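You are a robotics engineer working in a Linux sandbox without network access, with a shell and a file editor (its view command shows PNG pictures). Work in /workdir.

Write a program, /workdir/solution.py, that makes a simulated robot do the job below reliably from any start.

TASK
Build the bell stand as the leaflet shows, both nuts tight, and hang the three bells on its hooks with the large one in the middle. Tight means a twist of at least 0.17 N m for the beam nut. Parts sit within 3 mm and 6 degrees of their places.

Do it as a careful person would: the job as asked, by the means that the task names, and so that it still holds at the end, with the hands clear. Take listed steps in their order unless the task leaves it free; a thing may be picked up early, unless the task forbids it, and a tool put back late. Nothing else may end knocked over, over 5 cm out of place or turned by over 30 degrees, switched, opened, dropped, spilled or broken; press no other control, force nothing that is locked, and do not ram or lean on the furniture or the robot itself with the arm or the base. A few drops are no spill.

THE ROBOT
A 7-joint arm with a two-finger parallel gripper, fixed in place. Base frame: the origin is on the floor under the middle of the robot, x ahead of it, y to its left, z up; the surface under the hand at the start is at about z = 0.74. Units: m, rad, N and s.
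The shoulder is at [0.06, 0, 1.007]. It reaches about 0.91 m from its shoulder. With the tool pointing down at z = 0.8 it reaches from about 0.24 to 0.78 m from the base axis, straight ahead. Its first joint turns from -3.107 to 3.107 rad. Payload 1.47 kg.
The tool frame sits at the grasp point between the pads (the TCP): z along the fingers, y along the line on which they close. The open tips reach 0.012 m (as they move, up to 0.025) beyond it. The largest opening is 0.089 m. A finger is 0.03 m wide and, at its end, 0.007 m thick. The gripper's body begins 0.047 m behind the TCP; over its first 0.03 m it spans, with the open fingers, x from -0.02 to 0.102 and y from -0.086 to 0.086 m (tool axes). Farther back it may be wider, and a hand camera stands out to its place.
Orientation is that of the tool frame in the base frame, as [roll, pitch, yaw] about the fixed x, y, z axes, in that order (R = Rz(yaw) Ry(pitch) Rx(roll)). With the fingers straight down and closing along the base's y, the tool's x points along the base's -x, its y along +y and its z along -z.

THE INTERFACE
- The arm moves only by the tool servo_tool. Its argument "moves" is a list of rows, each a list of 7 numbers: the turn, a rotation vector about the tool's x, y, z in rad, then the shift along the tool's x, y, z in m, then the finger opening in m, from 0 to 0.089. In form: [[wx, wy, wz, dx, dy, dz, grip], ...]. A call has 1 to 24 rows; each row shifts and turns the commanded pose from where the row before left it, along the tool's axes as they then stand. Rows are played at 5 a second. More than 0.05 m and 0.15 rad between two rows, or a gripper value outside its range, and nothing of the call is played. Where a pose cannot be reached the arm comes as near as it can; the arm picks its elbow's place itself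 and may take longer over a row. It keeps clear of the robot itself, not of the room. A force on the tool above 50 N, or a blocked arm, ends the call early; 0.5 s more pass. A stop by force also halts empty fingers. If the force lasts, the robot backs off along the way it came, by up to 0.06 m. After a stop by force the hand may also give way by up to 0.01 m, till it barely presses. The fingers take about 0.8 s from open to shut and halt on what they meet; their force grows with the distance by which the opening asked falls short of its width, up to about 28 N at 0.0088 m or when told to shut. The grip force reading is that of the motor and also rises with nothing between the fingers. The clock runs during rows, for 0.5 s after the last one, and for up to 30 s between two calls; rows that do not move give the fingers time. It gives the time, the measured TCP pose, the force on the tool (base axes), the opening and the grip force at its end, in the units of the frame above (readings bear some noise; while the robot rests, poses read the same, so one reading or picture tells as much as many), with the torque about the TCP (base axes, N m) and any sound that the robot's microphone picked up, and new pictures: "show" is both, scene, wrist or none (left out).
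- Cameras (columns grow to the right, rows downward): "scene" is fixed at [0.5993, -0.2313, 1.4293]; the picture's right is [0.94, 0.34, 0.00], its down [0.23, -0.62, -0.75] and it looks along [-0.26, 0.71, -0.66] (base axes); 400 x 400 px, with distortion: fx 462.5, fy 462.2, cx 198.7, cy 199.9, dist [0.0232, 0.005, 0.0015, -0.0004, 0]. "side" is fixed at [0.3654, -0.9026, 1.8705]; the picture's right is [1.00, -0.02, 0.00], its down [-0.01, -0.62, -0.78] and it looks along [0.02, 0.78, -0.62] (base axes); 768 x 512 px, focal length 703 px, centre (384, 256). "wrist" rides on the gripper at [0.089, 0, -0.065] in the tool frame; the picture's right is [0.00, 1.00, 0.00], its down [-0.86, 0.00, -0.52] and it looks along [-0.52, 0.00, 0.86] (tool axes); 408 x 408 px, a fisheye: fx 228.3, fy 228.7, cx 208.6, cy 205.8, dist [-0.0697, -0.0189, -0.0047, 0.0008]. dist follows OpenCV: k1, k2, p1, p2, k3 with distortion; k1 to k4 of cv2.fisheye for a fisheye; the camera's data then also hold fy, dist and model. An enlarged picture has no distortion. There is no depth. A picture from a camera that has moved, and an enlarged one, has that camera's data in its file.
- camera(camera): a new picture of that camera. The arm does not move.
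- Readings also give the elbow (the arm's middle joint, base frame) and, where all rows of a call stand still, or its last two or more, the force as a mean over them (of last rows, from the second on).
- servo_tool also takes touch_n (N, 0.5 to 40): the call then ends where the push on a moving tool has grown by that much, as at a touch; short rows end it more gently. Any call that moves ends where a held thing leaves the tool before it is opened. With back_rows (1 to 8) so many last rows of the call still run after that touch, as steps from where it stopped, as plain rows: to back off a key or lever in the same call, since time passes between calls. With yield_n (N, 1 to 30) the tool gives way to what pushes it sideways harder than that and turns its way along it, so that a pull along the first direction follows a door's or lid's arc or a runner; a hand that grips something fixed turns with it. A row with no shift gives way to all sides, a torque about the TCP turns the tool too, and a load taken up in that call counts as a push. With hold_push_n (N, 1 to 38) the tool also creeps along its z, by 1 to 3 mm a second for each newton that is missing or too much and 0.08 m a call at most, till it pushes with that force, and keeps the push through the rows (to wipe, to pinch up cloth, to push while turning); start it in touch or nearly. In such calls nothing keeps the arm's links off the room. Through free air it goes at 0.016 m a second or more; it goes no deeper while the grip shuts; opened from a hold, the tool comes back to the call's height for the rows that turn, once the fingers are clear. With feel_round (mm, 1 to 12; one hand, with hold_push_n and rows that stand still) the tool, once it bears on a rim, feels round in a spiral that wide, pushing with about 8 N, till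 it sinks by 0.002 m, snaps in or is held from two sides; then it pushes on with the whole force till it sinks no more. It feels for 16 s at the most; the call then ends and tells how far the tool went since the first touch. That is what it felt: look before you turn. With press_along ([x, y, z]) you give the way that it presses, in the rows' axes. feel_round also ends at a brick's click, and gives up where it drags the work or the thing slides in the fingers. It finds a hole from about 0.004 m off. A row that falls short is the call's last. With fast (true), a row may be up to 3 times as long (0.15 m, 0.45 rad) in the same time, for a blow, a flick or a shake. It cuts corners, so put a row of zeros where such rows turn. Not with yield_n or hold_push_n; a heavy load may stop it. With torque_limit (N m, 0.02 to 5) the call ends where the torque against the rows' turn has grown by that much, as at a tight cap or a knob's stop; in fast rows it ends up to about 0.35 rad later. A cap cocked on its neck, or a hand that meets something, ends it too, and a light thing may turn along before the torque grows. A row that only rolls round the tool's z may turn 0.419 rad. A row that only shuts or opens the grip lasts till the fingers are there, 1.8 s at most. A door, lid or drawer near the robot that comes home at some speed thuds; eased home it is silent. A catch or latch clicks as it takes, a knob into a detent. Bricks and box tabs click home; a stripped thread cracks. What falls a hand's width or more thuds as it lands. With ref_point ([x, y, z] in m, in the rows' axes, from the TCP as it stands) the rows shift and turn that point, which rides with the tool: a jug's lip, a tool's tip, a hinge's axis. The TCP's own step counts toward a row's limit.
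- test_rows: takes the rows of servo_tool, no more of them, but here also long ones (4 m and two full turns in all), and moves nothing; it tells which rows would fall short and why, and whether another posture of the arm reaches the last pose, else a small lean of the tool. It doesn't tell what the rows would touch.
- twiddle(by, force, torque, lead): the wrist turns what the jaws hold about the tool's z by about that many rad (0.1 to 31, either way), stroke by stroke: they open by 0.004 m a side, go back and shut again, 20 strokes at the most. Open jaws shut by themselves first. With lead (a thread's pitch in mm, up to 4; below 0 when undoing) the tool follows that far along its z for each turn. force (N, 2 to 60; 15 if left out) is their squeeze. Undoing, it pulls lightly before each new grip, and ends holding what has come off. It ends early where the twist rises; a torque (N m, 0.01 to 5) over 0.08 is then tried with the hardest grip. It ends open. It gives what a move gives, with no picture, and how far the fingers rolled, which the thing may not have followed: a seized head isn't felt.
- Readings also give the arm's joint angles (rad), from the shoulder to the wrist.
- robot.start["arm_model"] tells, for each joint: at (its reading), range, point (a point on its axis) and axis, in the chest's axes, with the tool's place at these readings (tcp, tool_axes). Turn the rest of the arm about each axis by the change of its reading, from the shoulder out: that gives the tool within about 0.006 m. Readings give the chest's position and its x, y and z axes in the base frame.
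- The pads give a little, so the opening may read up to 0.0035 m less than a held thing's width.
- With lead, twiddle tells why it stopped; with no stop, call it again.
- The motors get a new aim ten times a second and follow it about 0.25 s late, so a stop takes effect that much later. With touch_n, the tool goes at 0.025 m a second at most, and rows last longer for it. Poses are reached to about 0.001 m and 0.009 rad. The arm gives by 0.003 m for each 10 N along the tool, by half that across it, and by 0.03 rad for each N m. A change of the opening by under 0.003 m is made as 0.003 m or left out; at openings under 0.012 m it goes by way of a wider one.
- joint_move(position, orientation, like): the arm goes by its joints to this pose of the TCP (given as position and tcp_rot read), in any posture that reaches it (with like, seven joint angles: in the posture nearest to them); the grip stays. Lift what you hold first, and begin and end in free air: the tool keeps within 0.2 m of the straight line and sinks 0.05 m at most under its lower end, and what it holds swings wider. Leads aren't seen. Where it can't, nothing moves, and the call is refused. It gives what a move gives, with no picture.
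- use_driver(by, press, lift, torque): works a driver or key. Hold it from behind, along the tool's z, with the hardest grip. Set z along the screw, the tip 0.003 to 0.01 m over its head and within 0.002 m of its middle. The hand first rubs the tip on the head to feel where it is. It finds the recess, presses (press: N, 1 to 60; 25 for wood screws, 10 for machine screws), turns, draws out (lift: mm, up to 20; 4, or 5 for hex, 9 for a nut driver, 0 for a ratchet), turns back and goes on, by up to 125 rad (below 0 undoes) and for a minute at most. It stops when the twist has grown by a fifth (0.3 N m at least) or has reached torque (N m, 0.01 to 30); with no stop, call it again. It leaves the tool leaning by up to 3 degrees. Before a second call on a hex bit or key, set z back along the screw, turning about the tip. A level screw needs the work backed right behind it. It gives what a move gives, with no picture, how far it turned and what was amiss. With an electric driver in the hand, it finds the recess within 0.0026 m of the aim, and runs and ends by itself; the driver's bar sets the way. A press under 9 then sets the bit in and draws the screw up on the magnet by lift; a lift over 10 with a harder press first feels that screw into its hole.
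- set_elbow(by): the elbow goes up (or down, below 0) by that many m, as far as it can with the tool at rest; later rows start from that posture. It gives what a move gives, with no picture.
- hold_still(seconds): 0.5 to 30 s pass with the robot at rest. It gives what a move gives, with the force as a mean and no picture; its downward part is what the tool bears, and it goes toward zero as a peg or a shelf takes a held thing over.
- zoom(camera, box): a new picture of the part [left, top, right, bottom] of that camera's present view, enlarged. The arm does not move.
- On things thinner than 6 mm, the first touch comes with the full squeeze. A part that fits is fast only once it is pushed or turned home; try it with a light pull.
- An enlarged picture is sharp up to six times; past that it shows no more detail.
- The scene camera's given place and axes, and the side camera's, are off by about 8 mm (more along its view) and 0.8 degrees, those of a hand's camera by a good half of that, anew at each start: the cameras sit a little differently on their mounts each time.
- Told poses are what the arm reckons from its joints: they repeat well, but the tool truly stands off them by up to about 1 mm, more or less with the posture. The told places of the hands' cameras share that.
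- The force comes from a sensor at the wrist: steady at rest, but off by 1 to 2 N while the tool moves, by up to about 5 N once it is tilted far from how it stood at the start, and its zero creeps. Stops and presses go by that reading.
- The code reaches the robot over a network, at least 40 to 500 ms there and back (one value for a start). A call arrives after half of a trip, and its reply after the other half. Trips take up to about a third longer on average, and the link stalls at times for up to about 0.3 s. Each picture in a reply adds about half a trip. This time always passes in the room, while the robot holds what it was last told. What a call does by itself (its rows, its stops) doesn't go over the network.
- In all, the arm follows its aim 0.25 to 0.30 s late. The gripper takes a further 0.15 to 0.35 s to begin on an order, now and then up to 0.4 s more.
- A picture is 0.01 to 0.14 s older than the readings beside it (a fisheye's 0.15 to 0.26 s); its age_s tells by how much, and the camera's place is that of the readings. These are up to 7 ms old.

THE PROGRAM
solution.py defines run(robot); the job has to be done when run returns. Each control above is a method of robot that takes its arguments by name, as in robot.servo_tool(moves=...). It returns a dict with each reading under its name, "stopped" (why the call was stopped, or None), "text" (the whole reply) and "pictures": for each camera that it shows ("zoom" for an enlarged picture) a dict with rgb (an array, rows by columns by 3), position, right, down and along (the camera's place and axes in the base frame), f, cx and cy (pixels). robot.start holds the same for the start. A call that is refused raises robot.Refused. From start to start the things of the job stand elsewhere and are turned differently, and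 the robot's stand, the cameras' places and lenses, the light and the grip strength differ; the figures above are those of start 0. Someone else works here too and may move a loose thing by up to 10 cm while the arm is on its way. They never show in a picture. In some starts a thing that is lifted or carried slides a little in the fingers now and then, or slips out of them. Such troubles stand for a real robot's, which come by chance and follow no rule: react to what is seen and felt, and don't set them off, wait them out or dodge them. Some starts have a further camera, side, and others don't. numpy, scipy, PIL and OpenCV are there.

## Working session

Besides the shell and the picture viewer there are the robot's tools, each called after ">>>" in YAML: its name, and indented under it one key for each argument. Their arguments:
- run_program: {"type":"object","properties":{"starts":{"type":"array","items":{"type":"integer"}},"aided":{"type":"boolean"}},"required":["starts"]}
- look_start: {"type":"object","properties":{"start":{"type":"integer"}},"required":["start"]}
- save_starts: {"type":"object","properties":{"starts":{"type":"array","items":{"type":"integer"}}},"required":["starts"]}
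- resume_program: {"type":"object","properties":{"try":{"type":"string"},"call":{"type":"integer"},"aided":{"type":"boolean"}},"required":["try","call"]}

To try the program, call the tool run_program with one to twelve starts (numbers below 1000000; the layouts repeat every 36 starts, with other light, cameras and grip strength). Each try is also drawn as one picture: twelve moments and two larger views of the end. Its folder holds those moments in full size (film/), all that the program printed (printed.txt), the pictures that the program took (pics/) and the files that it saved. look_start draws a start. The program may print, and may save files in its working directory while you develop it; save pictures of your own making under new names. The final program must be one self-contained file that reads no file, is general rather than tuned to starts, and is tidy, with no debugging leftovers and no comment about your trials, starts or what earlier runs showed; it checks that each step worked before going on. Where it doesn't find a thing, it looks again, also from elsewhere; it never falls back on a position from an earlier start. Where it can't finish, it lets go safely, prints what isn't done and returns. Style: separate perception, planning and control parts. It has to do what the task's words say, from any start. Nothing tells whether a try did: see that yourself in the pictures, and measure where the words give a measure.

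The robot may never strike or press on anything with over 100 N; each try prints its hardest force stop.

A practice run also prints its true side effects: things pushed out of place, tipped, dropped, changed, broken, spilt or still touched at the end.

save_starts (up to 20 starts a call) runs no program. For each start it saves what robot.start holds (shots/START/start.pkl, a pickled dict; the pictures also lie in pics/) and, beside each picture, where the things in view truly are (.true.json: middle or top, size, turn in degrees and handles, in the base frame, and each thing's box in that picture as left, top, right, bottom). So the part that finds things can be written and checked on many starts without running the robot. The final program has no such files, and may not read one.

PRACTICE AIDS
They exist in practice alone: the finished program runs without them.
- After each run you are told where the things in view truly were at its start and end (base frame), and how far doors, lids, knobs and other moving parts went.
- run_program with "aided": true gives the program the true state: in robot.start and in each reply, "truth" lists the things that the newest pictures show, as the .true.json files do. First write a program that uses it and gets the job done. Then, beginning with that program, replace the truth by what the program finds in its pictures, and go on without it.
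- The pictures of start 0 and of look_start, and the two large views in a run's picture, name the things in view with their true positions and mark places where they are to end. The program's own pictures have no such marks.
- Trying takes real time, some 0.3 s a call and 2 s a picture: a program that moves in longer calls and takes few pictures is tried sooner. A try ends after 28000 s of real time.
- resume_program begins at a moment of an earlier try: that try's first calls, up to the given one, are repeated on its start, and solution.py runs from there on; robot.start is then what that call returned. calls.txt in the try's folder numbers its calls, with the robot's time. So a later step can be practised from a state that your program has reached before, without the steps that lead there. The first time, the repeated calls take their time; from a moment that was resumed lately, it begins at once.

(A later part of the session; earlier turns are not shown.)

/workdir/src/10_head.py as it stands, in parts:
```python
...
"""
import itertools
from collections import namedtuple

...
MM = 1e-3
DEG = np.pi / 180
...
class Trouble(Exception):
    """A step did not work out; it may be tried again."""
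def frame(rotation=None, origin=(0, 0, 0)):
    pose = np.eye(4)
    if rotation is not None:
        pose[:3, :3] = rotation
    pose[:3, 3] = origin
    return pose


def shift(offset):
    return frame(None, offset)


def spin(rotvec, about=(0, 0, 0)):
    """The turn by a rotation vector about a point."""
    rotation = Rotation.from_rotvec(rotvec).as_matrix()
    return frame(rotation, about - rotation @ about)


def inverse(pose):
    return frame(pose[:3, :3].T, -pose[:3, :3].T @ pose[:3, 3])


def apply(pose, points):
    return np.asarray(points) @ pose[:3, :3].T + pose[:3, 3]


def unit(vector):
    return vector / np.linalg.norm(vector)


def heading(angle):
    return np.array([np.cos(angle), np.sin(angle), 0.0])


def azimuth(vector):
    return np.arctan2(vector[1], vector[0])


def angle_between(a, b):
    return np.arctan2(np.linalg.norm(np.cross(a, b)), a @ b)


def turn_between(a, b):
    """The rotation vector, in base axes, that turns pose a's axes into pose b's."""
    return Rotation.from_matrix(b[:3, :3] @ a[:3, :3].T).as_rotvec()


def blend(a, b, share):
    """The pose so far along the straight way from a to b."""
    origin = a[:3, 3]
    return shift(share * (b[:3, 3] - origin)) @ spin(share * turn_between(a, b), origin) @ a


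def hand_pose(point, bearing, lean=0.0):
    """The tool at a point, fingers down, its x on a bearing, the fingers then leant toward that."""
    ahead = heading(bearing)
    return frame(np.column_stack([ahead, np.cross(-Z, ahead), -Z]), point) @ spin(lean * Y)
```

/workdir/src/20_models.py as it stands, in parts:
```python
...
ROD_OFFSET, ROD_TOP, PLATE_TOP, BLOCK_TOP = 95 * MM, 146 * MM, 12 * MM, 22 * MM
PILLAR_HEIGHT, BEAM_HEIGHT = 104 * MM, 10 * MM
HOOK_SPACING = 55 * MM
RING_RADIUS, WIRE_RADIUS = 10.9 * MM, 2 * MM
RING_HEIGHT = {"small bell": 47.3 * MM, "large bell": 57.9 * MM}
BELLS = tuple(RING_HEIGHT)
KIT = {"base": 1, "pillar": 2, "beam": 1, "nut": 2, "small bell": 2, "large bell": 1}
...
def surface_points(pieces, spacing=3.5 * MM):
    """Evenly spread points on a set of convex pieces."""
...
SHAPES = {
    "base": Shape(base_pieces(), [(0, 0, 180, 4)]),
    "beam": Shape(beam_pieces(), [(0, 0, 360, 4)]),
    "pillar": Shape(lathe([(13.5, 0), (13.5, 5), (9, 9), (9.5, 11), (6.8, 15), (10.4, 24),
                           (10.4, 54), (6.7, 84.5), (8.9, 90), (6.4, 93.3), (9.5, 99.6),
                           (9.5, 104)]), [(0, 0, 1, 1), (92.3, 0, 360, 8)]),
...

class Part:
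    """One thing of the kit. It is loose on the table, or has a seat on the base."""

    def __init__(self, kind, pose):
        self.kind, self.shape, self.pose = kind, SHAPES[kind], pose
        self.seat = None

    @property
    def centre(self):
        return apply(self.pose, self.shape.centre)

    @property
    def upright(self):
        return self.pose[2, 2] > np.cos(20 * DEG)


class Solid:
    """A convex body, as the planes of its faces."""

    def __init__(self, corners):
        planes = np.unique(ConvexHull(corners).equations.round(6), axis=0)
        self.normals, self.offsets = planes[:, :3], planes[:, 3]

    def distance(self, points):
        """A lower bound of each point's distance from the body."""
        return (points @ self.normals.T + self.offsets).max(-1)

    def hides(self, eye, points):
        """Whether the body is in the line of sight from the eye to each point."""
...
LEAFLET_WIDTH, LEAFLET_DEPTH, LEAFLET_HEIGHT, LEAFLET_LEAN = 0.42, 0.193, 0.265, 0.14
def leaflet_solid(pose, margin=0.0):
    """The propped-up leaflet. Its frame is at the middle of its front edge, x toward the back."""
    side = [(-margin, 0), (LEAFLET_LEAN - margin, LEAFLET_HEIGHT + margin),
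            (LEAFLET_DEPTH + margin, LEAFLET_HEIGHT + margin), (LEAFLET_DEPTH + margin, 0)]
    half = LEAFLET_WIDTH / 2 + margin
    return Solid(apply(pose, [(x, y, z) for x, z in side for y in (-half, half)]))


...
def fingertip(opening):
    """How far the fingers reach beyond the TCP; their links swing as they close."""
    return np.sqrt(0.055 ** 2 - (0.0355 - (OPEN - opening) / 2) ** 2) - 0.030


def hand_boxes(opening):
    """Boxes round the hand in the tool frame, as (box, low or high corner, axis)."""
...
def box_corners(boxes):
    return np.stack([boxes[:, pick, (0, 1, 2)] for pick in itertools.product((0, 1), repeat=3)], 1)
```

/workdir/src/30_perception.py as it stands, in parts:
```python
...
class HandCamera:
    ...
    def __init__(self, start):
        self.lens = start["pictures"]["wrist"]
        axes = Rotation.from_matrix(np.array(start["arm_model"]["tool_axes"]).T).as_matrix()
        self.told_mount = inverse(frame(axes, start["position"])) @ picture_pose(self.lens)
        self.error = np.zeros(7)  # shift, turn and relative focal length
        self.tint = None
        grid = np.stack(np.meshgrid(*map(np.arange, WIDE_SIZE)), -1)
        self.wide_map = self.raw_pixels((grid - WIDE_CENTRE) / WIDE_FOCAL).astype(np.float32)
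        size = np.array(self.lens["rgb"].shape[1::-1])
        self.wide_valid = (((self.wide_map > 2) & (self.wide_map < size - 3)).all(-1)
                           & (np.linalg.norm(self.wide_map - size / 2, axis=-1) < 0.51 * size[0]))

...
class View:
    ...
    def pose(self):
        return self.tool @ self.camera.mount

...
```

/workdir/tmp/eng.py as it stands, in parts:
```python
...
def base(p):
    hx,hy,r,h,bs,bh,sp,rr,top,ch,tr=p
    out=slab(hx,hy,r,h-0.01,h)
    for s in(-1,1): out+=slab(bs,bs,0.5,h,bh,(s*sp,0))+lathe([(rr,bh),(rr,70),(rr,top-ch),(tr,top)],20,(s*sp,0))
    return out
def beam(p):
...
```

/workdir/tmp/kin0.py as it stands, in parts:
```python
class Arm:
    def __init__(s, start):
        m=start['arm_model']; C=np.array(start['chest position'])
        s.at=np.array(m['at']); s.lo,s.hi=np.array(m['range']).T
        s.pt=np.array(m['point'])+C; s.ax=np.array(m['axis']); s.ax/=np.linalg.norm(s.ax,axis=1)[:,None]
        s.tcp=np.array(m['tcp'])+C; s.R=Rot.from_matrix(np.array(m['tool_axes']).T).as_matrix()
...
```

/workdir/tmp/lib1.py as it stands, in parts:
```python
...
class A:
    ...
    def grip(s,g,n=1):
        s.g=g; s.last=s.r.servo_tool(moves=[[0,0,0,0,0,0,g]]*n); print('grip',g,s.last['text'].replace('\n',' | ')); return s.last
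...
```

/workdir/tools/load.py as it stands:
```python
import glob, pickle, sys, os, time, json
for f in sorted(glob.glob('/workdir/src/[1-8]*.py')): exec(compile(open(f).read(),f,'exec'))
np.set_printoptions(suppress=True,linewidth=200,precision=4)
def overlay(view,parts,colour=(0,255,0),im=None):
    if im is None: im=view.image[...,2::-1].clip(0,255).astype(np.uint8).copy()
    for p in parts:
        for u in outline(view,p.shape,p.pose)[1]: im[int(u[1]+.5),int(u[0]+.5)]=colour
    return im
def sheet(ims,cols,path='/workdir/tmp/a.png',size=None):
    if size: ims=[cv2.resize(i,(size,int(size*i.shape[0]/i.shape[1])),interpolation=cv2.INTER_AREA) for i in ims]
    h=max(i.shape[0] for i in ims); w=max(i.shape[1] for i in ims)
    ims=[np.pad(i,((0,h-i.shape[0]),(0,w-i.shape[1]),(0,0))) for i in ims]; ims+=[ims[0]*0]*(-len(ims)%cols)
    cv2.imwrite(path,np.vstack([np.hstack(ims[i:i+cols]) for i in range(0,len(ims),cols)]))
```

```bash
cd /workdir
python3 - <<'EOF'
import re
p='/workdir/src/10_head.py'; s=open(p).read()
s=s.replace("import itertools\n","import functools\nimport itertools\n")
open(p,'w').write(s)
p='/workdir/src/20_models.py'; s=open(p).read()
s=s.replace('''class Part:
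    """One thing of the kit. It is loose on the table, or has a seat on the base."""

    def __init__(self, kind, pose):
        self.kind, self.shape, self.pose = kind, SHAPES[kind], pose
        self.seat = None

    @property
    def centre(self):
        return apply(self.pose, self.shape.centre)

    @property
    def upright(self):
        return self.pose[2, 2] > np.cos(20 * DEG)
''','''class Part:
    """One thing of the kit: loose, held, or in its seat on the stand."""

    def __init__(self, kind, pose):
        self.kind, self.shape, self.pose = kind, SHAPES[kind], pose
        self.seat = None

    @property
    def centre(self):
        return apply(self.pose, self.shape.centre)

    @property
    def points(self):
        return apply(self.pose, self.shape.points)

    @property
    def upright(self):
        return self.pose[2, 2] > np.cos(20 * DEG)

    @property
    def bottom(self):
        """The height at which it rests."""
        level = self.pose[2, 2] > np.cos(2 * DEG)
        return self.pose[2, 3] if level else apply(self.pose, self.shape.vertices)[:, 2].min()
''')
s+='''

@functools.lru_cache(None)
def hand_points(opening):
    """Points over the hand, with the corners of the fingertips first."""
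    corners = box_corners(hand_boxes(opening))
    return np.vstack([corners[0], corners[5], *corners, surface_points(corners, 15 * MM)])


Seat = namedtuple("Seat", "name kind x")
STEPS = [[Seat("first pillar", "pillar", -ROD_OFFSET), Seat("second pillar", "pillar", ROD_OFFSET)],
         [Seat("beam", "beam", 0.0)],
         [Seat("first nut", "nut", -ROD_OFFSET), Seat("second nut", "nut", ROD_OFFSET)],
         [Seat("large bell", "large bell", 0.0), Seat("first small bell", "small bell", -HOOK_SPACING),
          Seat("second small bell", "small bell", HOOK_SPACING)]]
SEAT_HEIGHT = {"pillar": BLOCK_TOP, "beam": BLOCK_TOP + PILLAR_HEIGHT,
               "nut": BLOCK_TOP + PILLAR_HEIGHT + BEAM_HEIGHT}
RING_PATH = np.array([(0, -56, 8), (0, -37, 8), (0, -27, 3), (0, -27, -3.5)]) * MM  # beam's frame


class Scene:
    """What is known of the table and of the things on it and in the hand."""

    def __init__(self):
        self.table = 0.74
        self.leaflet = None  # its pose
        self.ground = None  # a Solid over that part of the table where things have stood
        self.parts = []
        self.held = self.grip = None  # the part in the hand, and its pose in the tool frame

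    def first(self, kind):
        return next((part for part in self.parts if part.kind == kind), None)

    def in_seat(self, seat):
        return next((part for part in self.parts if part.seat == seat), None)

    def stand(self):
        return [part for part in self.parts if part.seat or part.kind == "base"]

    def loose(self):
        return [part for part in self.parts if part not in self.stand() and part is not self.held]

    def missing(self):
        return [kind for kind in KIT if sum(part.kind == kind for part in self.parts) < KIT[kind]]

    def move_base(self, pose):
        """Set the base's pose; what is built on it goes along."""
        change = pose @ inverse(self.first("base").pose)
        for part in self.stand():
            part.pose = change @ part.pose

    def mark_ground(self):
        corners = [(x, y * LEAFLET_WIDTH / 2, 0) for x in (0, LEAFLET_DEPTH) for y in (-1, 1)]
        points = np.vstack([apply(self.leaflet, corners)] + [part.points for part in self.parts])
        self.ground = Solid(np.vstack([points * (1, 1, 0), points * (1, 1, 0) + 2 * Z]))

    def seat_pose(self, seat):
        """A part's pose in a seat, but for any turn about its own z."""
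        if seat.kind in BELLS:
            ring = RING_PATH[-1] + seat.x * X
            return self.first("beam").pose @ shift(ring - RING_HEIGHT[seat.kind] * Z)
        return self.first("base").pose @ shift([seat.x, 0, SEAT_HEIGHT[seat.kind]])

    def way_in(self, seat):
        """The offsets from a seat through which its part comes in, from free air on."""
        if seat.kind in BELLS:
            return (RING_PATH - RING_PATH[-1]) @ self.first("beam").pose[:3, :3].T
        return np.outer([ROD_TOP - SEAT_HEIGHT[seat.kind] + 12 * MM, 0], Z)
'''
open(p,'w').write(s)
EOF
cat > src/40_planning.py <<'EOF'
# ======================================================================================
# Planning
# ======================================================================================

Grasp = namedtuple("Grasp", "grip width opening cost drag")  # grip: the part in the tool frame
Move = namedtuple("Move", "grasp goal seat cost")  # with no seat, the goal is on the table

BACK_OFF = shift(-0.07 * Z)  # from a grasp to where the hand comes in from and leaves to
LIFT = shift(0.035 * Z)
TRAVEL_ROOM = 15 * MM


class Arm:
    """The arm's kinematics. Postures are planned with the elbow up, well within the limits."""

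    LOW = np.array([-2.4, -0.6, -0.1, 0.62, -2.2, -1.2, -2.4])
    HIGH = np.array([2.4, 1.7, 0.1, 2.8, 2.2, 2.5, 2.4])

    def __init__(self, start):
        model = start["arm_model"]
        chest = frame(np.array(start["chest axes"]).T, start["chest position"])
        self.rest, self.points = np.array(model["at"]), apply(chest, model["point"])
        self.axes = np.array([unit(chest[:3, :3] @ axis) for axis in model["axis"]])
        axes = Rotation.from_matrix(np.array(model["tool_axes"]).T).as_matrix()
        self.tool = chest @ frame(axes, model["tcp"])
        self.shoulder = self.points[0]
        self.home = self.solve([hand_pose(self.shoulder + (0.42, 0, 0.12), 0)])[0][0]

    def forward(self, joints):
        """For each row of joint angles the tool's pose, and the joints' points and axes."""
        moved = np.tile(np.eye(4), (len(joints), 1, 1))
        step, points, axes = moved.copy(), [], []
        for point, axis, angles in zip(self.points, self.axes, (joints - self.rest).T):
            points.append(moved[:, :3, :3] @ point + moved[:, :3, 3])
            axes.append(moved[:, :3, :3] @ axis)
            step[:, :3, :3] = Rotation.from_rotvec(np.outer(angles, axis)).as_matrix()
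            step[:, :3, 3] = point - step[:, :3, :3] @ point
            moved = moved @ step
        return moved @ self.tool, np.stack(points, 1), np.stack(axes, 1)

    def solve(self, tools):
        """For each tool pose a posture and its strain, which is infinite where there is none."""
        tools = np.asarray(tools).reshape(-1, 4, 4)
        wrists = tools[:, :3, 3] - 0.22 * tools[:, :3, 2] - self.shoulder
        joints = np.tile([0, 0.1, 0, 1.7, 0, 1.1, 0], (len(tools), 1))
        joints[:, 0] = np.arctan2(wrists[:, 1], wrists[:, 0])
        joints[:, 6] = wrap(joints[:, 0] - np.arctan2(tools[:, 1, 0] + tools[:, 0, 1],
                                                      tools[:, 0, 0] - tools[:, 1, 1]))
        strain = np.full(len(tools), np.inf)
        active = np.flatnonzero(np.linalg.norm(wrists, axis=1) < 0.76)
        for _ in range(22):
            if not len(active):
                break
            now, points, axes = self.forward(joints[active])
            turn = Rotation.from_matrix(tools[active, :3, :3] @ now[:, :3, :3].swapaxes(1, 2))
            miss = np.hstack([tools[active, :3, 3] - now[:, :3, 3], 0.3 * turn.as_rotvec()])
            slopes = np.dstack([np.cross(axes, now[:, None, :3, 3] - points), 0.3 * axes])
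            slopes[:, 2] = 0
            normal = slopes.swapaxes(1, 2) @ slopes + 1e-4 * np.eye(6)
            step = (slopes @ np.linalg.solve(normal, miss[..., None]))[..., 0]
            joints[active] += step / np.maximum(np.abs(step).max(1, keepdims=True) / 0.4, 1)
            done = np.linalg.norm(miss, axis=1) < 0.2 * MM
            if done.any():
                strain[active[done]] = 1e-3 / np.linalg.eigvalsh(normal[done])[:, 0]
            active = active[~done]
        joints[:, 6] = wrap(joints[:, 6])
        spare = np.minimum(joints - self.LOW, self.HIGH - joints)[:, [0, 1, 3, 4, 5, 6]]
        strain += np.clip(1 - spare / 0.4, 0, 1).sum(1)
        return joints, np.where((spare.min(1) > 0) & (strain < 4), strain, np.inf)

    def links(self, joints):
        """Centres and radii of spheres round the forearm and the wrist."""
        tools, points, _ = self.forward(joints)
        elbow, wrist, flange = points[:, 3], points[:, 5], points[:, 6]
        centres = [elbow + share * (wrist - elbow) for share in (0.2, 0.4, 0.6, 0.8, 1)]
        centres += [flange + depth * tools[:, :3, 2] for depth in (-0.09, -0.05, -0.01)]
        return np.stack(centres, 1), np.array([0.08, 0.075, 0.07, 0.075, 0.08, 0.058, 0.052, 0.046])


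def box_gap(points, boxes):
    """The least distance between points and boxes, up to 5 cm."""
    points = points[((points > boxes.min((0, 1)) - 0.05) & (points < boxes.max((0, 1)) + 0.05)).all(1)]
    outside = np.maximum(boxes[:, 0] - points[:, None], points[:, None] - boxes[:, 1]).clip(0)
    return np.sqrt((outside ** 2).sum(2).min(initial=0.05 ** 2))


def table_room(tools, opening, table):
    """For each tool pose, the room to spare between the hand and the table."""
    heights = tools[:, 2, :3] @ hand_points(opening)[:128].T + tools[:, 2, 3:] - table
    return np.minimum(heights[:, :16].min(1) - 1 * MM, heights[:, 96:].min(1) - 5 * MM)


class Room:
    """How much room the robot and its load have, beyond the least gap that each thing needs."""

    def __init__(self, scene, arm, without=None):
        self.arm, self.table, self.leaflet = arm, scene.table, leaflet_solid(scene.leaflet)
        self.into_wall = scene.leaflet[:3, 0]
        self.wall = self.into_wall @ scene.leaflet[:3, 3] + LEAFLET_DEPTH
        self.stand, self.loose = (
            cKDTree(np.vstack([part.points for part in group if part is not without] + [-Z]))
            for group in (scene.stand(), scene.loose()))

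    def fixtures(self, points, radii=0.0):
        return min((self.leaflet.distance(points) - radii).min() - 12 * MM,
                   (self.wall - points @ self.into_wall - radii).min() - 20 * MM)

    def for_load(self, points, seating=False):
        trees = [self.loose] if seating else [self.loose, self.stand]
        gap = min(tree.query(points, distance_upper_bound=0.05)[0].min() for tree in trees)
        return min(gap - 4 * MM, self.fixtures(points))

    def along(self, tools, joints, opening, load=None, seating=False, least=0.0):
        """The least room at some tool poses. The load is points in the tool frame."""
        room = table_room(tools, opening, self.table).min()
        if room < least:
            return room
        room, boxes = 0.03, hand_boxes(opening)
        spheres, radii = self.arm.links(joints)
        for tool, centres in zip(tools, spheres):
            room = min(room, self.fixtures(apply(tool, hand_points(opening))),
                       self.fixtures(centres, radii), (centres[:, 2] - radii).min() - self.table)
            for tree, gap in ((self.stand, 2 * MM), (self.loose, 4 * MM)):
                room = min(room, box_gap(apply(inverse(tool), tree.data), boxes) - gap,
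                           (tree.query(centres, distance_upper_bound=0.12)[0] - radii).min() - gap)
            if load is not None:
                room = min(room, self.for_load(apply(tool, load), seating))
            if room < least:
                break
        return room

    def through(self, stops, opening, load=None, seating=False):
        """The least room on straight ways through some tool poses; below 0 if out of reach."""
        tools = np.array(list(straight_way(stops, 15 * MM, 0.12)))
        joints, strain = self.arm.solve(tools)
        if not np.isfinite(strain).all() or np.abs(np.diff(joints, axis=0)).max(initial=0) > 0.5:
            return -1.0
        return self.along(tools, joints, opening, load, seating)


def straight_way(stops, pace, turn):
    """Poses on straight ways from stop to stop, no more than pace and turn apart."""
    yield stops[0]
    for a, b in zip(stops, stops[1:]):
        count = int(max(np.linalg.norm(b[:3, 3] - a[:3, 3]) / pace,
                        np.linalg.norm(turn_between(a, b)) / turn)) + 1
        for k in range(1, count + 1):
            yield blend(a, b, k / count)


def pad_on(point, bearing, lean, width, depth, aside=0.0):
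    """The tool with a point between its pads, so deep behind their tips and aside along x."""
    return hand_pose(point, bearing, lean) @ shift([-aside, 0, depth - fingertip(width)])


def standing_grasps(part):
    """(tool, width, cost, drag) for a part that stands on its foot."""
    kind, yaw = part.kind, azimuth(part.pose[:3, 0])
    all_round, both_ways = np.arange(0, 360, 15) * DEG, (yaw, yaw + np.pi)
    if kind == "pillar":
        head = apply(part.pose, 0.101 * Z)
        for bearing, lean in itertools.product(all_round, np.array([0, 15, 30, 45]) * DEG):
            yield pad_on(head, bearing, lean, 19 * MM, 25 * MM), 19 * MM, 2 * lean, False
    elif kind == "nut":
        for bearing in all_round:
            yield pad_on(apply(part.pose, 11 * MM * Z), bearing, 0, 25 * MM, 8.5 * MM), 25 * MM, 0, False
        for bearing, lean in itertools.product(all_round, np.array([25, 45]) * DEG):
            yield rest_tips(hand_pose(part.pose[:3, 3], bearing, lean), 25 * MM, part), 25 * MM, 2, False
    elif kind in BELLS:
        ring, depth = apply(part.pose, RING_HEIGHT[kind] * Z), (14 if kind == BELLS[0] else 10) * MM
        for bearing, lean in itertools.product(both_ways, np.array([-20, -10, 10, 20, 35]) * DEG):
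            tool = pad_on(ring, bearing + np.pi / 2, lean, 26 * MM, depth, 2 * MM * np.sign(lean))
            yield tool, 26 * MM, 2 * abs(lean), False
    elif kind == "beam":
        for bearing, lean in itertools.product(both_ways, np.array([0, 15, 30, 45, 55]) * DEG):
            tool = rest_tips(hand_pose(part.pose[:3, 3], bearing, lean), 4 * MM, part, 12 * MM)
            yield tool, 4 * MM, 3 * lean, False
            for x in (-85 * MM, 85 * MM):
                tool = hand_pose(apply(part.pose, x * X), bearing, lean)
                yield rest_tips(tool, 18 * MM, part), 18 * MM, 1 + lean, True
            for x in (-HOOK_SPACING, 0, HOOK_SPACING):
                tool = hand_pose(apply(part.pose, [x, -35 * MM, 0]), bearing + np.pi / 2, lean)
                yield rest_tips(tool, 5 * MM, part), 5 * MM, 2 + lean + 10 * abs(x), True


def rest_tips(tool, width, part, height=1.5 * MM):
    """Shift a tool so that its pads are over where its TCP was, their tips just above a part's foot."""
    tips = np.array([(x, 0, fingertip(width)) for x in (-15 * MM, 15 * MM)]) @ tool[:3, :3].T
    low = tips[tips[:, 2].argmin()]
    anchor = tips.mean(0) + min(1, 2.5 * np.hypot(*tool[:2, 2])) * (low - tips.mean(0))
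    return shift([-anchor[0], -anchor[1], part.bottom + height - tool[2, 3] - low[2]]) @ tool


WAISTS = {"pillar": (45, 21), "nut": (11, 25), "small bell": (18, 29), "large bell": (22, 38)}


def lying_grasps(part):
    """(tool, width, cost, drag) for a part on its side: across its waist, or end to end."""
    height, width = np.array(WAISTS[part.kind]) * MM
    axis = part.pose[:3, 2]
    toward_foot = azimuth(-axis)
    for way, lean in itertools.product((0, np.pi), np.array([-30, -15, 0, 15, 30, 45, 60]) * DEG):
        tool = rest_tips(hand_pose(apply(part.pose, height * Z), toward_foot + way, lean), width, part)
        tips = apply(inverse(part.pose) @ tool, [(x * MM, 0, fingertip(width)) for x in (-15, 15)])
        if tool[:3, 2] @ axis < -0.1:
            tool = shift(max(2 * MM - tips[:, 2].min(), 0) * unit(axis * (1, 1, 0))) @ tool
        yield tool, width, abs(lean), False
    if part.kind == "nut":
        for way, lean in itertools.product((-np.pi / 2, np.pi / 2), np.array([0, 20, 35, 50]) * DEG):
            tool = rest_tips(hand_pose(part.centre, toward_foot + way, lean), 34 * MM, part)
            yield tool, 34 * MM, 1.5 + lean, False


def stood_up(pose, tool):
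    """A held part's pose, turned about the line of the grip till it stands or the hand gets low."""
    closing = tool[:3, 1]
    turn = np.arctan2(np.cross(pose[:3, 2], Z) @ closing, pose[2, 2])
    return spin(turn * closing, pose[:3, 3]) @ pose


class Planner:
    """Finds the moves that bring a part to its seat, and ways for the arm between them."""

    def __init__(self, scene, arm):
        self.scene, self.arm = scene, arm

    def grasps(self, part, room):
        """The grasps on a part that the hand can come in to and leave from."""
        options = list((standing_grasps if part.upright else lying_grasps)(part))
        strain = self.arm.solve([option[0] for option in options])[1]
        grasps = []
        for (tool, width, cost, drag), extra in zip(options, strain):
            if np.isfinite(extra):
                grasps.append(Grasp(inverse(tool) @ part.pose, width, round(width + 14 * MM, 3),
                                    cost + extra, drag))
        return grasps
EOF
```

```text
(no output)
```

```bash
cd /workdir && python3 - <<'EOF'
p='/workdir/src/10_head.py'; s=open(p).read()
s=s.replace('''def angle_between(a, b):''','''def wrap(angle):
    return (angle + np.pi) % (2 * np.pi) - np.pi


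def angle_between(a, b):''')
s=s.replace('''def blend(a, b, share):''','''def near(a, b, distance, angle):
    return (np.linalg.norm(b[:3, 3] - a[:3, 3]) < distance
            and np.linalg.norm(turn_between(a, b)) < angle)


def blend(a, b, share):''')
s=s.replace('''def hand_pose(point''','''def straight_way(stops, pace, turn):
    """Poses on straight ways from stop to stop, no more than pace and turn apart."""
    yield stops[0]
    for a, b in zip(stops, stops[1:]):
        count = int(max(np.linalg.norm(b[:3, 3] - a[:3, 3]) / pace,
                        np.linalg.norm(turn_between(a, b)) / turn)) + 1
        for k in range(1, count + 1):
            yield blend(a, b, k / count)


def hand_pose(point''')
open(p,'w').write(s)

p='/workdir/src/40_planning.py'; s=open(p).read()
a=s.index('def straight_way'); b=s.index('def pad_on')
s=s[:a]+s[b:]
s=s[:s.index('def stood_up')]
s=s.replace('''        self.stand, self.loose = (
            cKDTree(np.vstack([part.points for part in group if part is not without] + [-Z]))
            for group in (scene.stand(), scene.loose()))
''','''        self.stand, self.loose = (
            cKDTree(np.vstack([part.points for part in group if part is not without] + [-Z]))
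            for group in (scene.stand(), scene.loose()))
        self.ground = scene.ground

    @functools.cached_property
    def free_map(self):
        cells = np.stack(np.meshgrid(*[np.arange(-220, 221)] * 2, indexing="ij"), -1)
        points = np.dstack([cells * 5 * MM, np.full(cells.shape[:2], self.table)])
        free = (self.ground.distance(points) < 0.02) & (self.leaflet.distance(points) > 0.02)
        taken = np.round(np.vstack([self.stand.data, self.loose.data])[:, :2] / (5 * MM))
        free[tuple(taken.astype(int).clip(-220, 220).T + 220)] = False
        return cv2.distanceTransform(free.astype(np.uint8), cv2.DIST_L2, 5) * 5 * MM

    def free_round(self, points):
        """How far the bare table reaches round each point."""
        cells = np.round(points[..., :2] / (5 * MM)).astype(int).clip(-220, 220) + 220
        return self.free_map[cells[..., 0], cells[..., 1]]
''')
s+='''def tipped(pose, hinge, tip):
    """A pose turned about a level hinge till its z is tip away from the vertical."""
    if tip == 0:
        axis = np.cross(pose[:3, 2], Z)
        return spin(axis / (np.linalg.norm(axis) + 1e-12) * angle_between(pose[:3, 2], Z)) @ pose
    now = np.arctan2(np.cross(Z, pose[:3, 2]) @ hinge, pose[2, 2])
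    return spin((np.copysign(tip, now) - now) * hinge) @ pose


class Planner:
    """Finds the moves that bring a part to its seat, and ways for the arm between them."""

    def __init__(self, scene, arm):
        self.scene, self.arm = scene, arm

    def next_move(self, parts, seats, joints):
        """The part to take next and the first move of its shortest route to one of the seats."""
        for count in (1, 2, 3):
            found = []
            for part in parts:
                room = Room(self.scene, self.arm, part)
                grasps = self.grasps(part, joints)
                fitting = [seat for seat in seats if seat.kind == part.kind]
                move = self.route(part, grasps, fitting, count, room)
                if move:
                    found.append((part, move))
            if found:
                return min(found, key=lambda entry: entry[1].cost)
        raise Trouble(f"no way was found to move the {parts[0].kind}")

    def onward(self, grasp, seats):
        """The best move for the held part as it lies in the hand, or None."""
        part, room = self.scene.held, Room(self.scene, self.arm)
        grasps = [grasp._replace(grip=self.scene.grip)]
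        for count, ahead in ((1, True), (2, True), (3, True), (2, False), (3, False)):
            move = self.route(part, grasps, seats if ahead else [], count, room)
            if move:
                return move
        return None

    def grasps(self, part, joints=None):
        """The grasps on a part that are in reach, the easiest first."""
        options = list((standing_grasps if part.upright else lying_grasps)(part))
        postures, strains = self.arm.solve([option[0] for option in options])
        if joints is not None:
            strains += 0.4 * np.abs(postures - joints).max(1)
        grasps = [Grasp(inverse(tool) @ part.pose, width, round(width + 14 * MM, 3), cost + strain, drag)
                  for (tool, width, cost, drag), strain in zip(options, strains) if strain < np.inf]
        return sorted(grasps, key=lambda grasp: grasp.cost)

    def route(self, part, grasps, seats, count, room, wanted=4):
        """The first move of a route of so many moves to one of the seats, or None."""
        moves, looks_ahead = [], 25
        for grasp in grasps:
            if len(moves) == wanted or any(move.cost < grasp.cost for move in moves):
                break
            options = (self.seat_moves(part, grasp, seats) if count == 1
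                       else self.table_moves(part, grasp, count == 2, room))
            spare = 0.03 if part is self.scene.held or not options else self.pick_room(part, grasp, room)
            for move in options[:25] if spare >= 0 else []:
                least = min(spare, self.place_room(part, move, room))
                if least < 0:
                    continue
                cost = move.cost + 1.5 * max(1 - least / (12 * MM), 0)
                if count > 1 and seats:
                    there, looks_ahead = Part(part.kind, self.at_rest(move.goal)), looks_ahead - 1
                    if looks_ahead < 0:
                        break
                    later = self.route(there, self.grasps(there), seats, count - 1, room, 1)
                    if later is None:
                        continue
                    cost += later.cost
                moves.append(move._replace(cost=cost))
                break
        return min(moves, key=lambda move: move.cost, default=None)

    def at_rest(self, pose):
        """Where a part settles that is let go on the table."""
        if pose[2, 2] < np.cos(20 * DEG):
            return pose
        return frame(tipped(pose, None, 0)[:3, :3], [*pose[:2, 3], self.scene.table])

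    def ranked(self, grasp, goals, seats, costs):
        """Moves to those goals that are in reach, the cheapest first."""
        costs = grasp.cost + np.array(costs) + self.arm.solve(np.array(goals) @ inverse(grasp.grip))[1]
        return [Move(grasp, goals[k], seats[k], costs[k]) for k in np.argsort(costs) if costs[k] < np.inf]

    def seat_moves(self, part, grasp, seats):
        """Moves to the seats, in each way that the part fits them."""
        coaxial = grasp.grip[2, 2] < -np.cos(4 * DEG) and np.linalg.norm(grasp.grip[:2, 3]) < 3 * MM
        if grasp.drag or (part.kind == "nut" and not coaxial):
            return []
        turns = np.arange(0, 360, 15 if part.kind in ("pillar", "nut") else 180) * DEG
        options = [(self.scene.seat_pose(seat) @ spin(turn * Z), seat) for seat in seats for turn in turns]
        goals, seats = zip(*options)
        costs = [self.hook_cost(goal) if part.kind == "beam" else 0.0 for goal in goals]
        return self.ranked(grasp, goals, seats, costs)

    def hook_cost(self, beam):
        """The hooks are best turned toward the robot and away from the leaflet."""
        outward = unit((beam[:3, 3] - self.arm.shoulder) * (1, 1, 0))
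        return 1 - 0.5 * beam[:3, 1] @ (outward + self.scene.leaflet[:3, 0])

    def table_moves(self, part, grasp, stand_up, room):
        """Moves to free spots on the table, where the part then stands or lies."""
        if part.kind == "beam" and not stand_up:
            stand_up = True
        tips = [0, 12 * DEG][:1 if part.upright or part.kind == "pillar" else 2] if stand_up else (
            [0] if part.upright else [np.arccos(part.shape.rests[-1][2, 2])])
        hinge = (part.pose @ inverse(grasp.grip))[:3, 1]
        for tip in tips:
            rest = Part(part.kind, tipped(part.pose, hinge, tip))
            rest = shift([*-rest.centre[:2], self.scene.table - rest.bottom]) @ rest.pose
            if table_room((rest @ inverse(grasp.grip))[None], grasp.opening, self.scene.table)[0] > -0.3 * MM:
                break
        else:
            return []
        turns = np.arange(-45, 46, 15) if grasp.drag else np.arange(-180, 180, 30)
        steps = np.arange(-14, 15) * 0.025
        spots = part.centre * (1, 1, 0) + np.array(list(itertools.product(steps, steps, [0])))
        reach = np.linalg.norm((spots - self.arm.shoulder)[:, :2], axis=1)
        spot_costs = (np.linalg.norm((spots - part.centre)[:, :2], axis=1) * (8 if grasp.drag else 3)
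                      + 15 * np.maximum(np.abs(reach - 0.54) - 0.12, 0) + 4 * tip * (tip < 1))
        goals, costs = [], []
        for turn in turns * DEG:
            turned = spin(turn * Z) @ rest
            free = room.free_round(spots[:, None] + apply(turned, part.shape.points[::12])).min(1)
            total = spot_costs + 2 * np.maximum(1 - free / 0.05, 0) + 0.15 * abs(turn)
            for k in np.argsort(np.where(free > 0.014, total, np.inf))[:min(25, (free > 0.014).sum())]:
                goals.append(shift(spots[k]) @ turned)
                costs.append(total[k])
        return self.ranked(grasp, goals, [None] * len(goals), costs) if goals else []

    def pick_room(self, part, grasp, room):
        """The least room while the hand comes in to a grasp and lifts the part."""
        if box_gap(apply(grasp.grip, part.shape.points), hand_boxes(grasp.opening)) < 1 * MM:
            return -1.0
        tool = part.pose @ inverse(grasp.grip)
        return room.through([tool @ BACK_OFF, tool] + ([] if grasp.drag else [LIFT @ tool]), grasp.opening)

    def way_to_goal(self, part, move):
        """The tool's poses on the last stretch of a move."""
        tool = move.goal @ inverse(move.grasp.grip)
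        if move.grasp.drag:
            return [part.pose @ inverse(move.grasp.grip), tool]
        return [shift(offset) @ tool for offset in self.scene.way_in(move.seat)] if move.seat else [
            LIFT @ tool, tool]

    def place_room(self, part, move, room):
        """The least room while the part goes to its goal and the hand leaves it."""
        grasp, stops = move.grasp, self.way_to_goal(part, move)
        load = apply(grasp.grip, part.shape.points[::3])
        least = room.through(stops, round(grasp.width, 3), load, move.seat is not None)
        if least >= 0:
            least = min(least, room.through([stops[-1], stops[-1] @ BACK_OFF], grasp.opening))
        return least

    def viewpoints(self, point, distance, joints):
        """Poses high over the table from which the camera looks at a point, the nearest first."""
        scene, room = self.scene, Room(self.scene, self.arm)
        sight = spin(-22 * DEG * Y)[:3, 2]
        tools = np.array([hand_pose(point, bearing * DEG, lean * DEG) @ shift(-distance * sight - CAMERA)
                          for bearing in range(0, 360, 30) for lean in (-12, 5, 22, 40)])
        postures, strains = self.arm.solve(tools)
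        costs = strains + np.abs(postures - joints).max(1)
        high = table_room(tools, OPEN, scene.table) > 0.17
        return [tools[k] for k in np.argsort(costs) if costs[k] < np.inf and high[k]
                and room.along(tools[[k]], postures[[k]], OPEN, self.load()) >= TRAVEL_ROOM
                and not room.leaflet.hides(apply(tools[k], CAMERA), point[None])[0]]

    def load(self):
        scene = self.scene
        return apply(scene.grip, scene.held.shape.points[::3]) if scene.held else None

    def escapes(self, joints):
        """Chains of postures that lead from one up and away from the table."""
        tool = self.arm.forward(joints[None])[0][0]
        postures, strains = self.arm.solve([shift(rise * Z) @ tool for rise in (0.06, 0.12, 0.18)])
        raised = list(postures[strains < np.inf])
        home = np.array([joints[0], *self.arm.home[1:6], np.clip(joints[6], -2.4, 2.4)])
        chains = [[]] + [[posture] for posture in raised] + [[(joints + home) / 2], [home]]
        return chains + [[posture, home] for posture in raised[-1:]]

    def path(self, joints, tool, opening):
        """The postures through which joint moves take the tool clear to a pose."""
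        postures, strains = self.arm.solve([tool])
        if strains[0] == np.inf:
            raise Trouble("a pose is out of reach")
        room, load, goal = Room(self.scene, self.arm), self.load(), postures[0]

        def room_at(postures, least=-1.0):
            tools = self.arm.forward(postures)[0]
            sinks = tools[:, 2, 3].min() < tools[[0, -1], 2, 3].min() - 0.03
            return -1.0 if sinks else room.along(tools, postures, opening, load, least=least)

        @functools.lru_cache(None)
        def clear(a, b):
            count = int(np.abs(np.subtract(a, b)) @ (30, 35, 15, 25, 12, 12, 6)) + 2
            return room_at(np.linspace(a, b, count), need) >= need

        need = min(TRAVEL_ROOM, room_at(joints[None]) - 2 * MM, room_at(goal[None]) - 2 * MM)
        options = [[joints, *out, *back[::-1], goal]
                   for out, back in itertools.product(self.escapes(joints), self.escapes(goal))]
        for stops in sorted(options, key=lambda stops: np.abs(np.diff(stops, axis=0)).sum() + len(stops)):
            if all(clear(tuple(a), tuple(b)) for a, b in zip(stops, stops[1:])):
                return [posture for a, b in zip(stops, stops[1:])
                        for posture in np.linspace(a, b, int(abs(b[0] - a[0]) / 1.2) + 2)[1:]]
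        raise Trouble("no clear path was found")
'''
s=s.replace("TRAVEL_ROOM = 15 * MM\n","TRAVEL_ROOM = 15 * MM\nCAMERA = np.array([0.089, 0, -0.065])\n")
open(p,'w').write(s)
EOF
cat > tools/kin.py <<'EOF'
# kinematic dry run of the planner on the saved layouts
exec(open('/workdir/tools/load.py').read())
def truth_part(t):
    n=t['name']; kind={'bell stand base':'base','hook beam':'beam','brass pillar':'pillar','beam nut':'nut'}.get(n,n)
    if kind not in SHAPES: return None
    sh=SHAPES[kind]; R=spin(t['yaw']*DEG*Z)@spin(t['tilt']*DEG*(Y if NUTY else X))
    return Part(kind,shift(np.array(t['centre'])-apply(R,sh.centre))@R)
NUTY=True
def layout(s):
    st=pickle.load(open(f'/workdir/shots/{s}/start.pkl','rb')); things={}
    for f in glob.glob(f'/workdir/shots/{s}/pics/*.true.json'):
        for t in json.load(open(f))['things']: things[(t['name'],tuple(t['centre']))]=t
    sc=Scene(); sc.parts=[p for p in map(truth_part,things.values()) if p]
    for p in sc.parts: p.pose=shift((0.74-p.bottom)*Z)@p.pose
    lf=[t for t in things.values() if 'leaflet' in t['name']]
    if lf: a=(lf[0]['yaw']+90)*DEG; c=np.array(lf[0]['centre'])*(1,1,0)
    else:
        bells=np.mean([p.centre for p in sc.parts if p.kind in BELLS],0)
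        if bells[1]>0.15: a=45*DEG; c=np.array([0.52,0.57,0])
        else: a=0; c=np.array([0.68,0.1,0])
        d=max((p.points@heading(a))[np.abs((p.points-c)@heading(a+np.pi/2))<0.23].max(initial=0) for p in sc.parts)+0.02+0.0965
        c=c+heading(a)*max(0,d-c@heading(a))
    sc.leaflet=shift(c+0.74*Z)@spin(a*Z)@shift(-0.0965*X); sc.mark_ground()
    return st,sc
def dry(st,sc,verbose=True):
    arm=Arm(st); pl=Planner(sc,arm); q=arm.home.copy(); out=[]; T=time.time()
    for step in STEPS:
        while True:
            seats=[x for x in step if not sc.in_seat(x)]
            if not seats: break
            parts=[p for p in sc.loose() if p.kind in {x.kind for x in seats}]
            t=time.time()
            try:
                part,mv=pl.next_move(parts,seats,q); tool=part.pose@inverse(mv.grasp.grip)
                n1=len(pl.path(q,tool@BACK_OFF,mv.grasp.opening)); stops=pl.way_to_goal(part,mv); n2=0
                if not mv.grasp.drag:
                    sc.held,sc.grip=part,mv.grasp.grip
                    n2=len(pl.path(arm.solve([LIFT@tool])[0][0],stops[0],round(mv.grasp.width,3))); sc.held=None
            except Trouble as e:
                out.append(f'!!!FAIL {seats[0].kind} {e}'); return out,time.time()-T
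            lean=lambda t:round(np.degrees(np.arctan2(t[2,0],-t[2,2])))
            out.append(f"{part.kind[:2]}{'D' if mv.grasp.drag else ''}{lean(tool)}>{'S' if mv.seat else 'T'}{lean(stops[-1])}({mv.cost:.1f},{n1}{n2},{time.time()-t:.0f}s)")
            part.pose=mv.goal if mv.seat else pl.at_rest(mv.goal); part.seat=mv.seat; q=arm.solve([stops[-1]@BACK_OFF])[0][0]
            if len(out)>20: return out+['!!!LOOP'],0
    return out,time.time()-T
if __name__=='__main__':
    for s in map(int,sys.argv[1:]):
        st,sc=layout(s); o,t=dry(st,sc); print(s,' '.join(o),round(t),flush=True)
EOF
python3 tools/kin.py 0 10 11
```

```text
0 pi0>S0(1.5,12,0s) pi0>S0(1.3,12,0s) be15>S15(4.6,12,0s) nu-30>T63(4.2,12,0s) nu0>S0(2.0,22,0s) nu-15>T-16(4.9,21,2s) nu30>T-50(4.6,12,0s) nu0>S0(2.0,12,0s) sm-10>S-10(1.9,11,1s) la-10>S-10(2.0,11,0s) sm-10>S-10(2.0,11,0s) 6
10 pi0>S0(1.3,12,0s) pi15>S15(3.2,12,1s) be0>S0(2.4,12,0s) nu-30>T63(4.4,11,0s) nu0>S0(2.1,22,0s) !!!FAIL nut no way was found to move the nut 70
11 pi0>S0(1.6,12,0s) pi15>S15(2.0,12,0s) beD30>T30(8.9,20,1s) be15>S15(3.0,12,0s) nu0>T1(5.1,11,1s) nu-15>T65(4.6,12,0s) nu0>S0(2.1,22,0s) !!!FAIL nut no way was found to move the nut 3
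```

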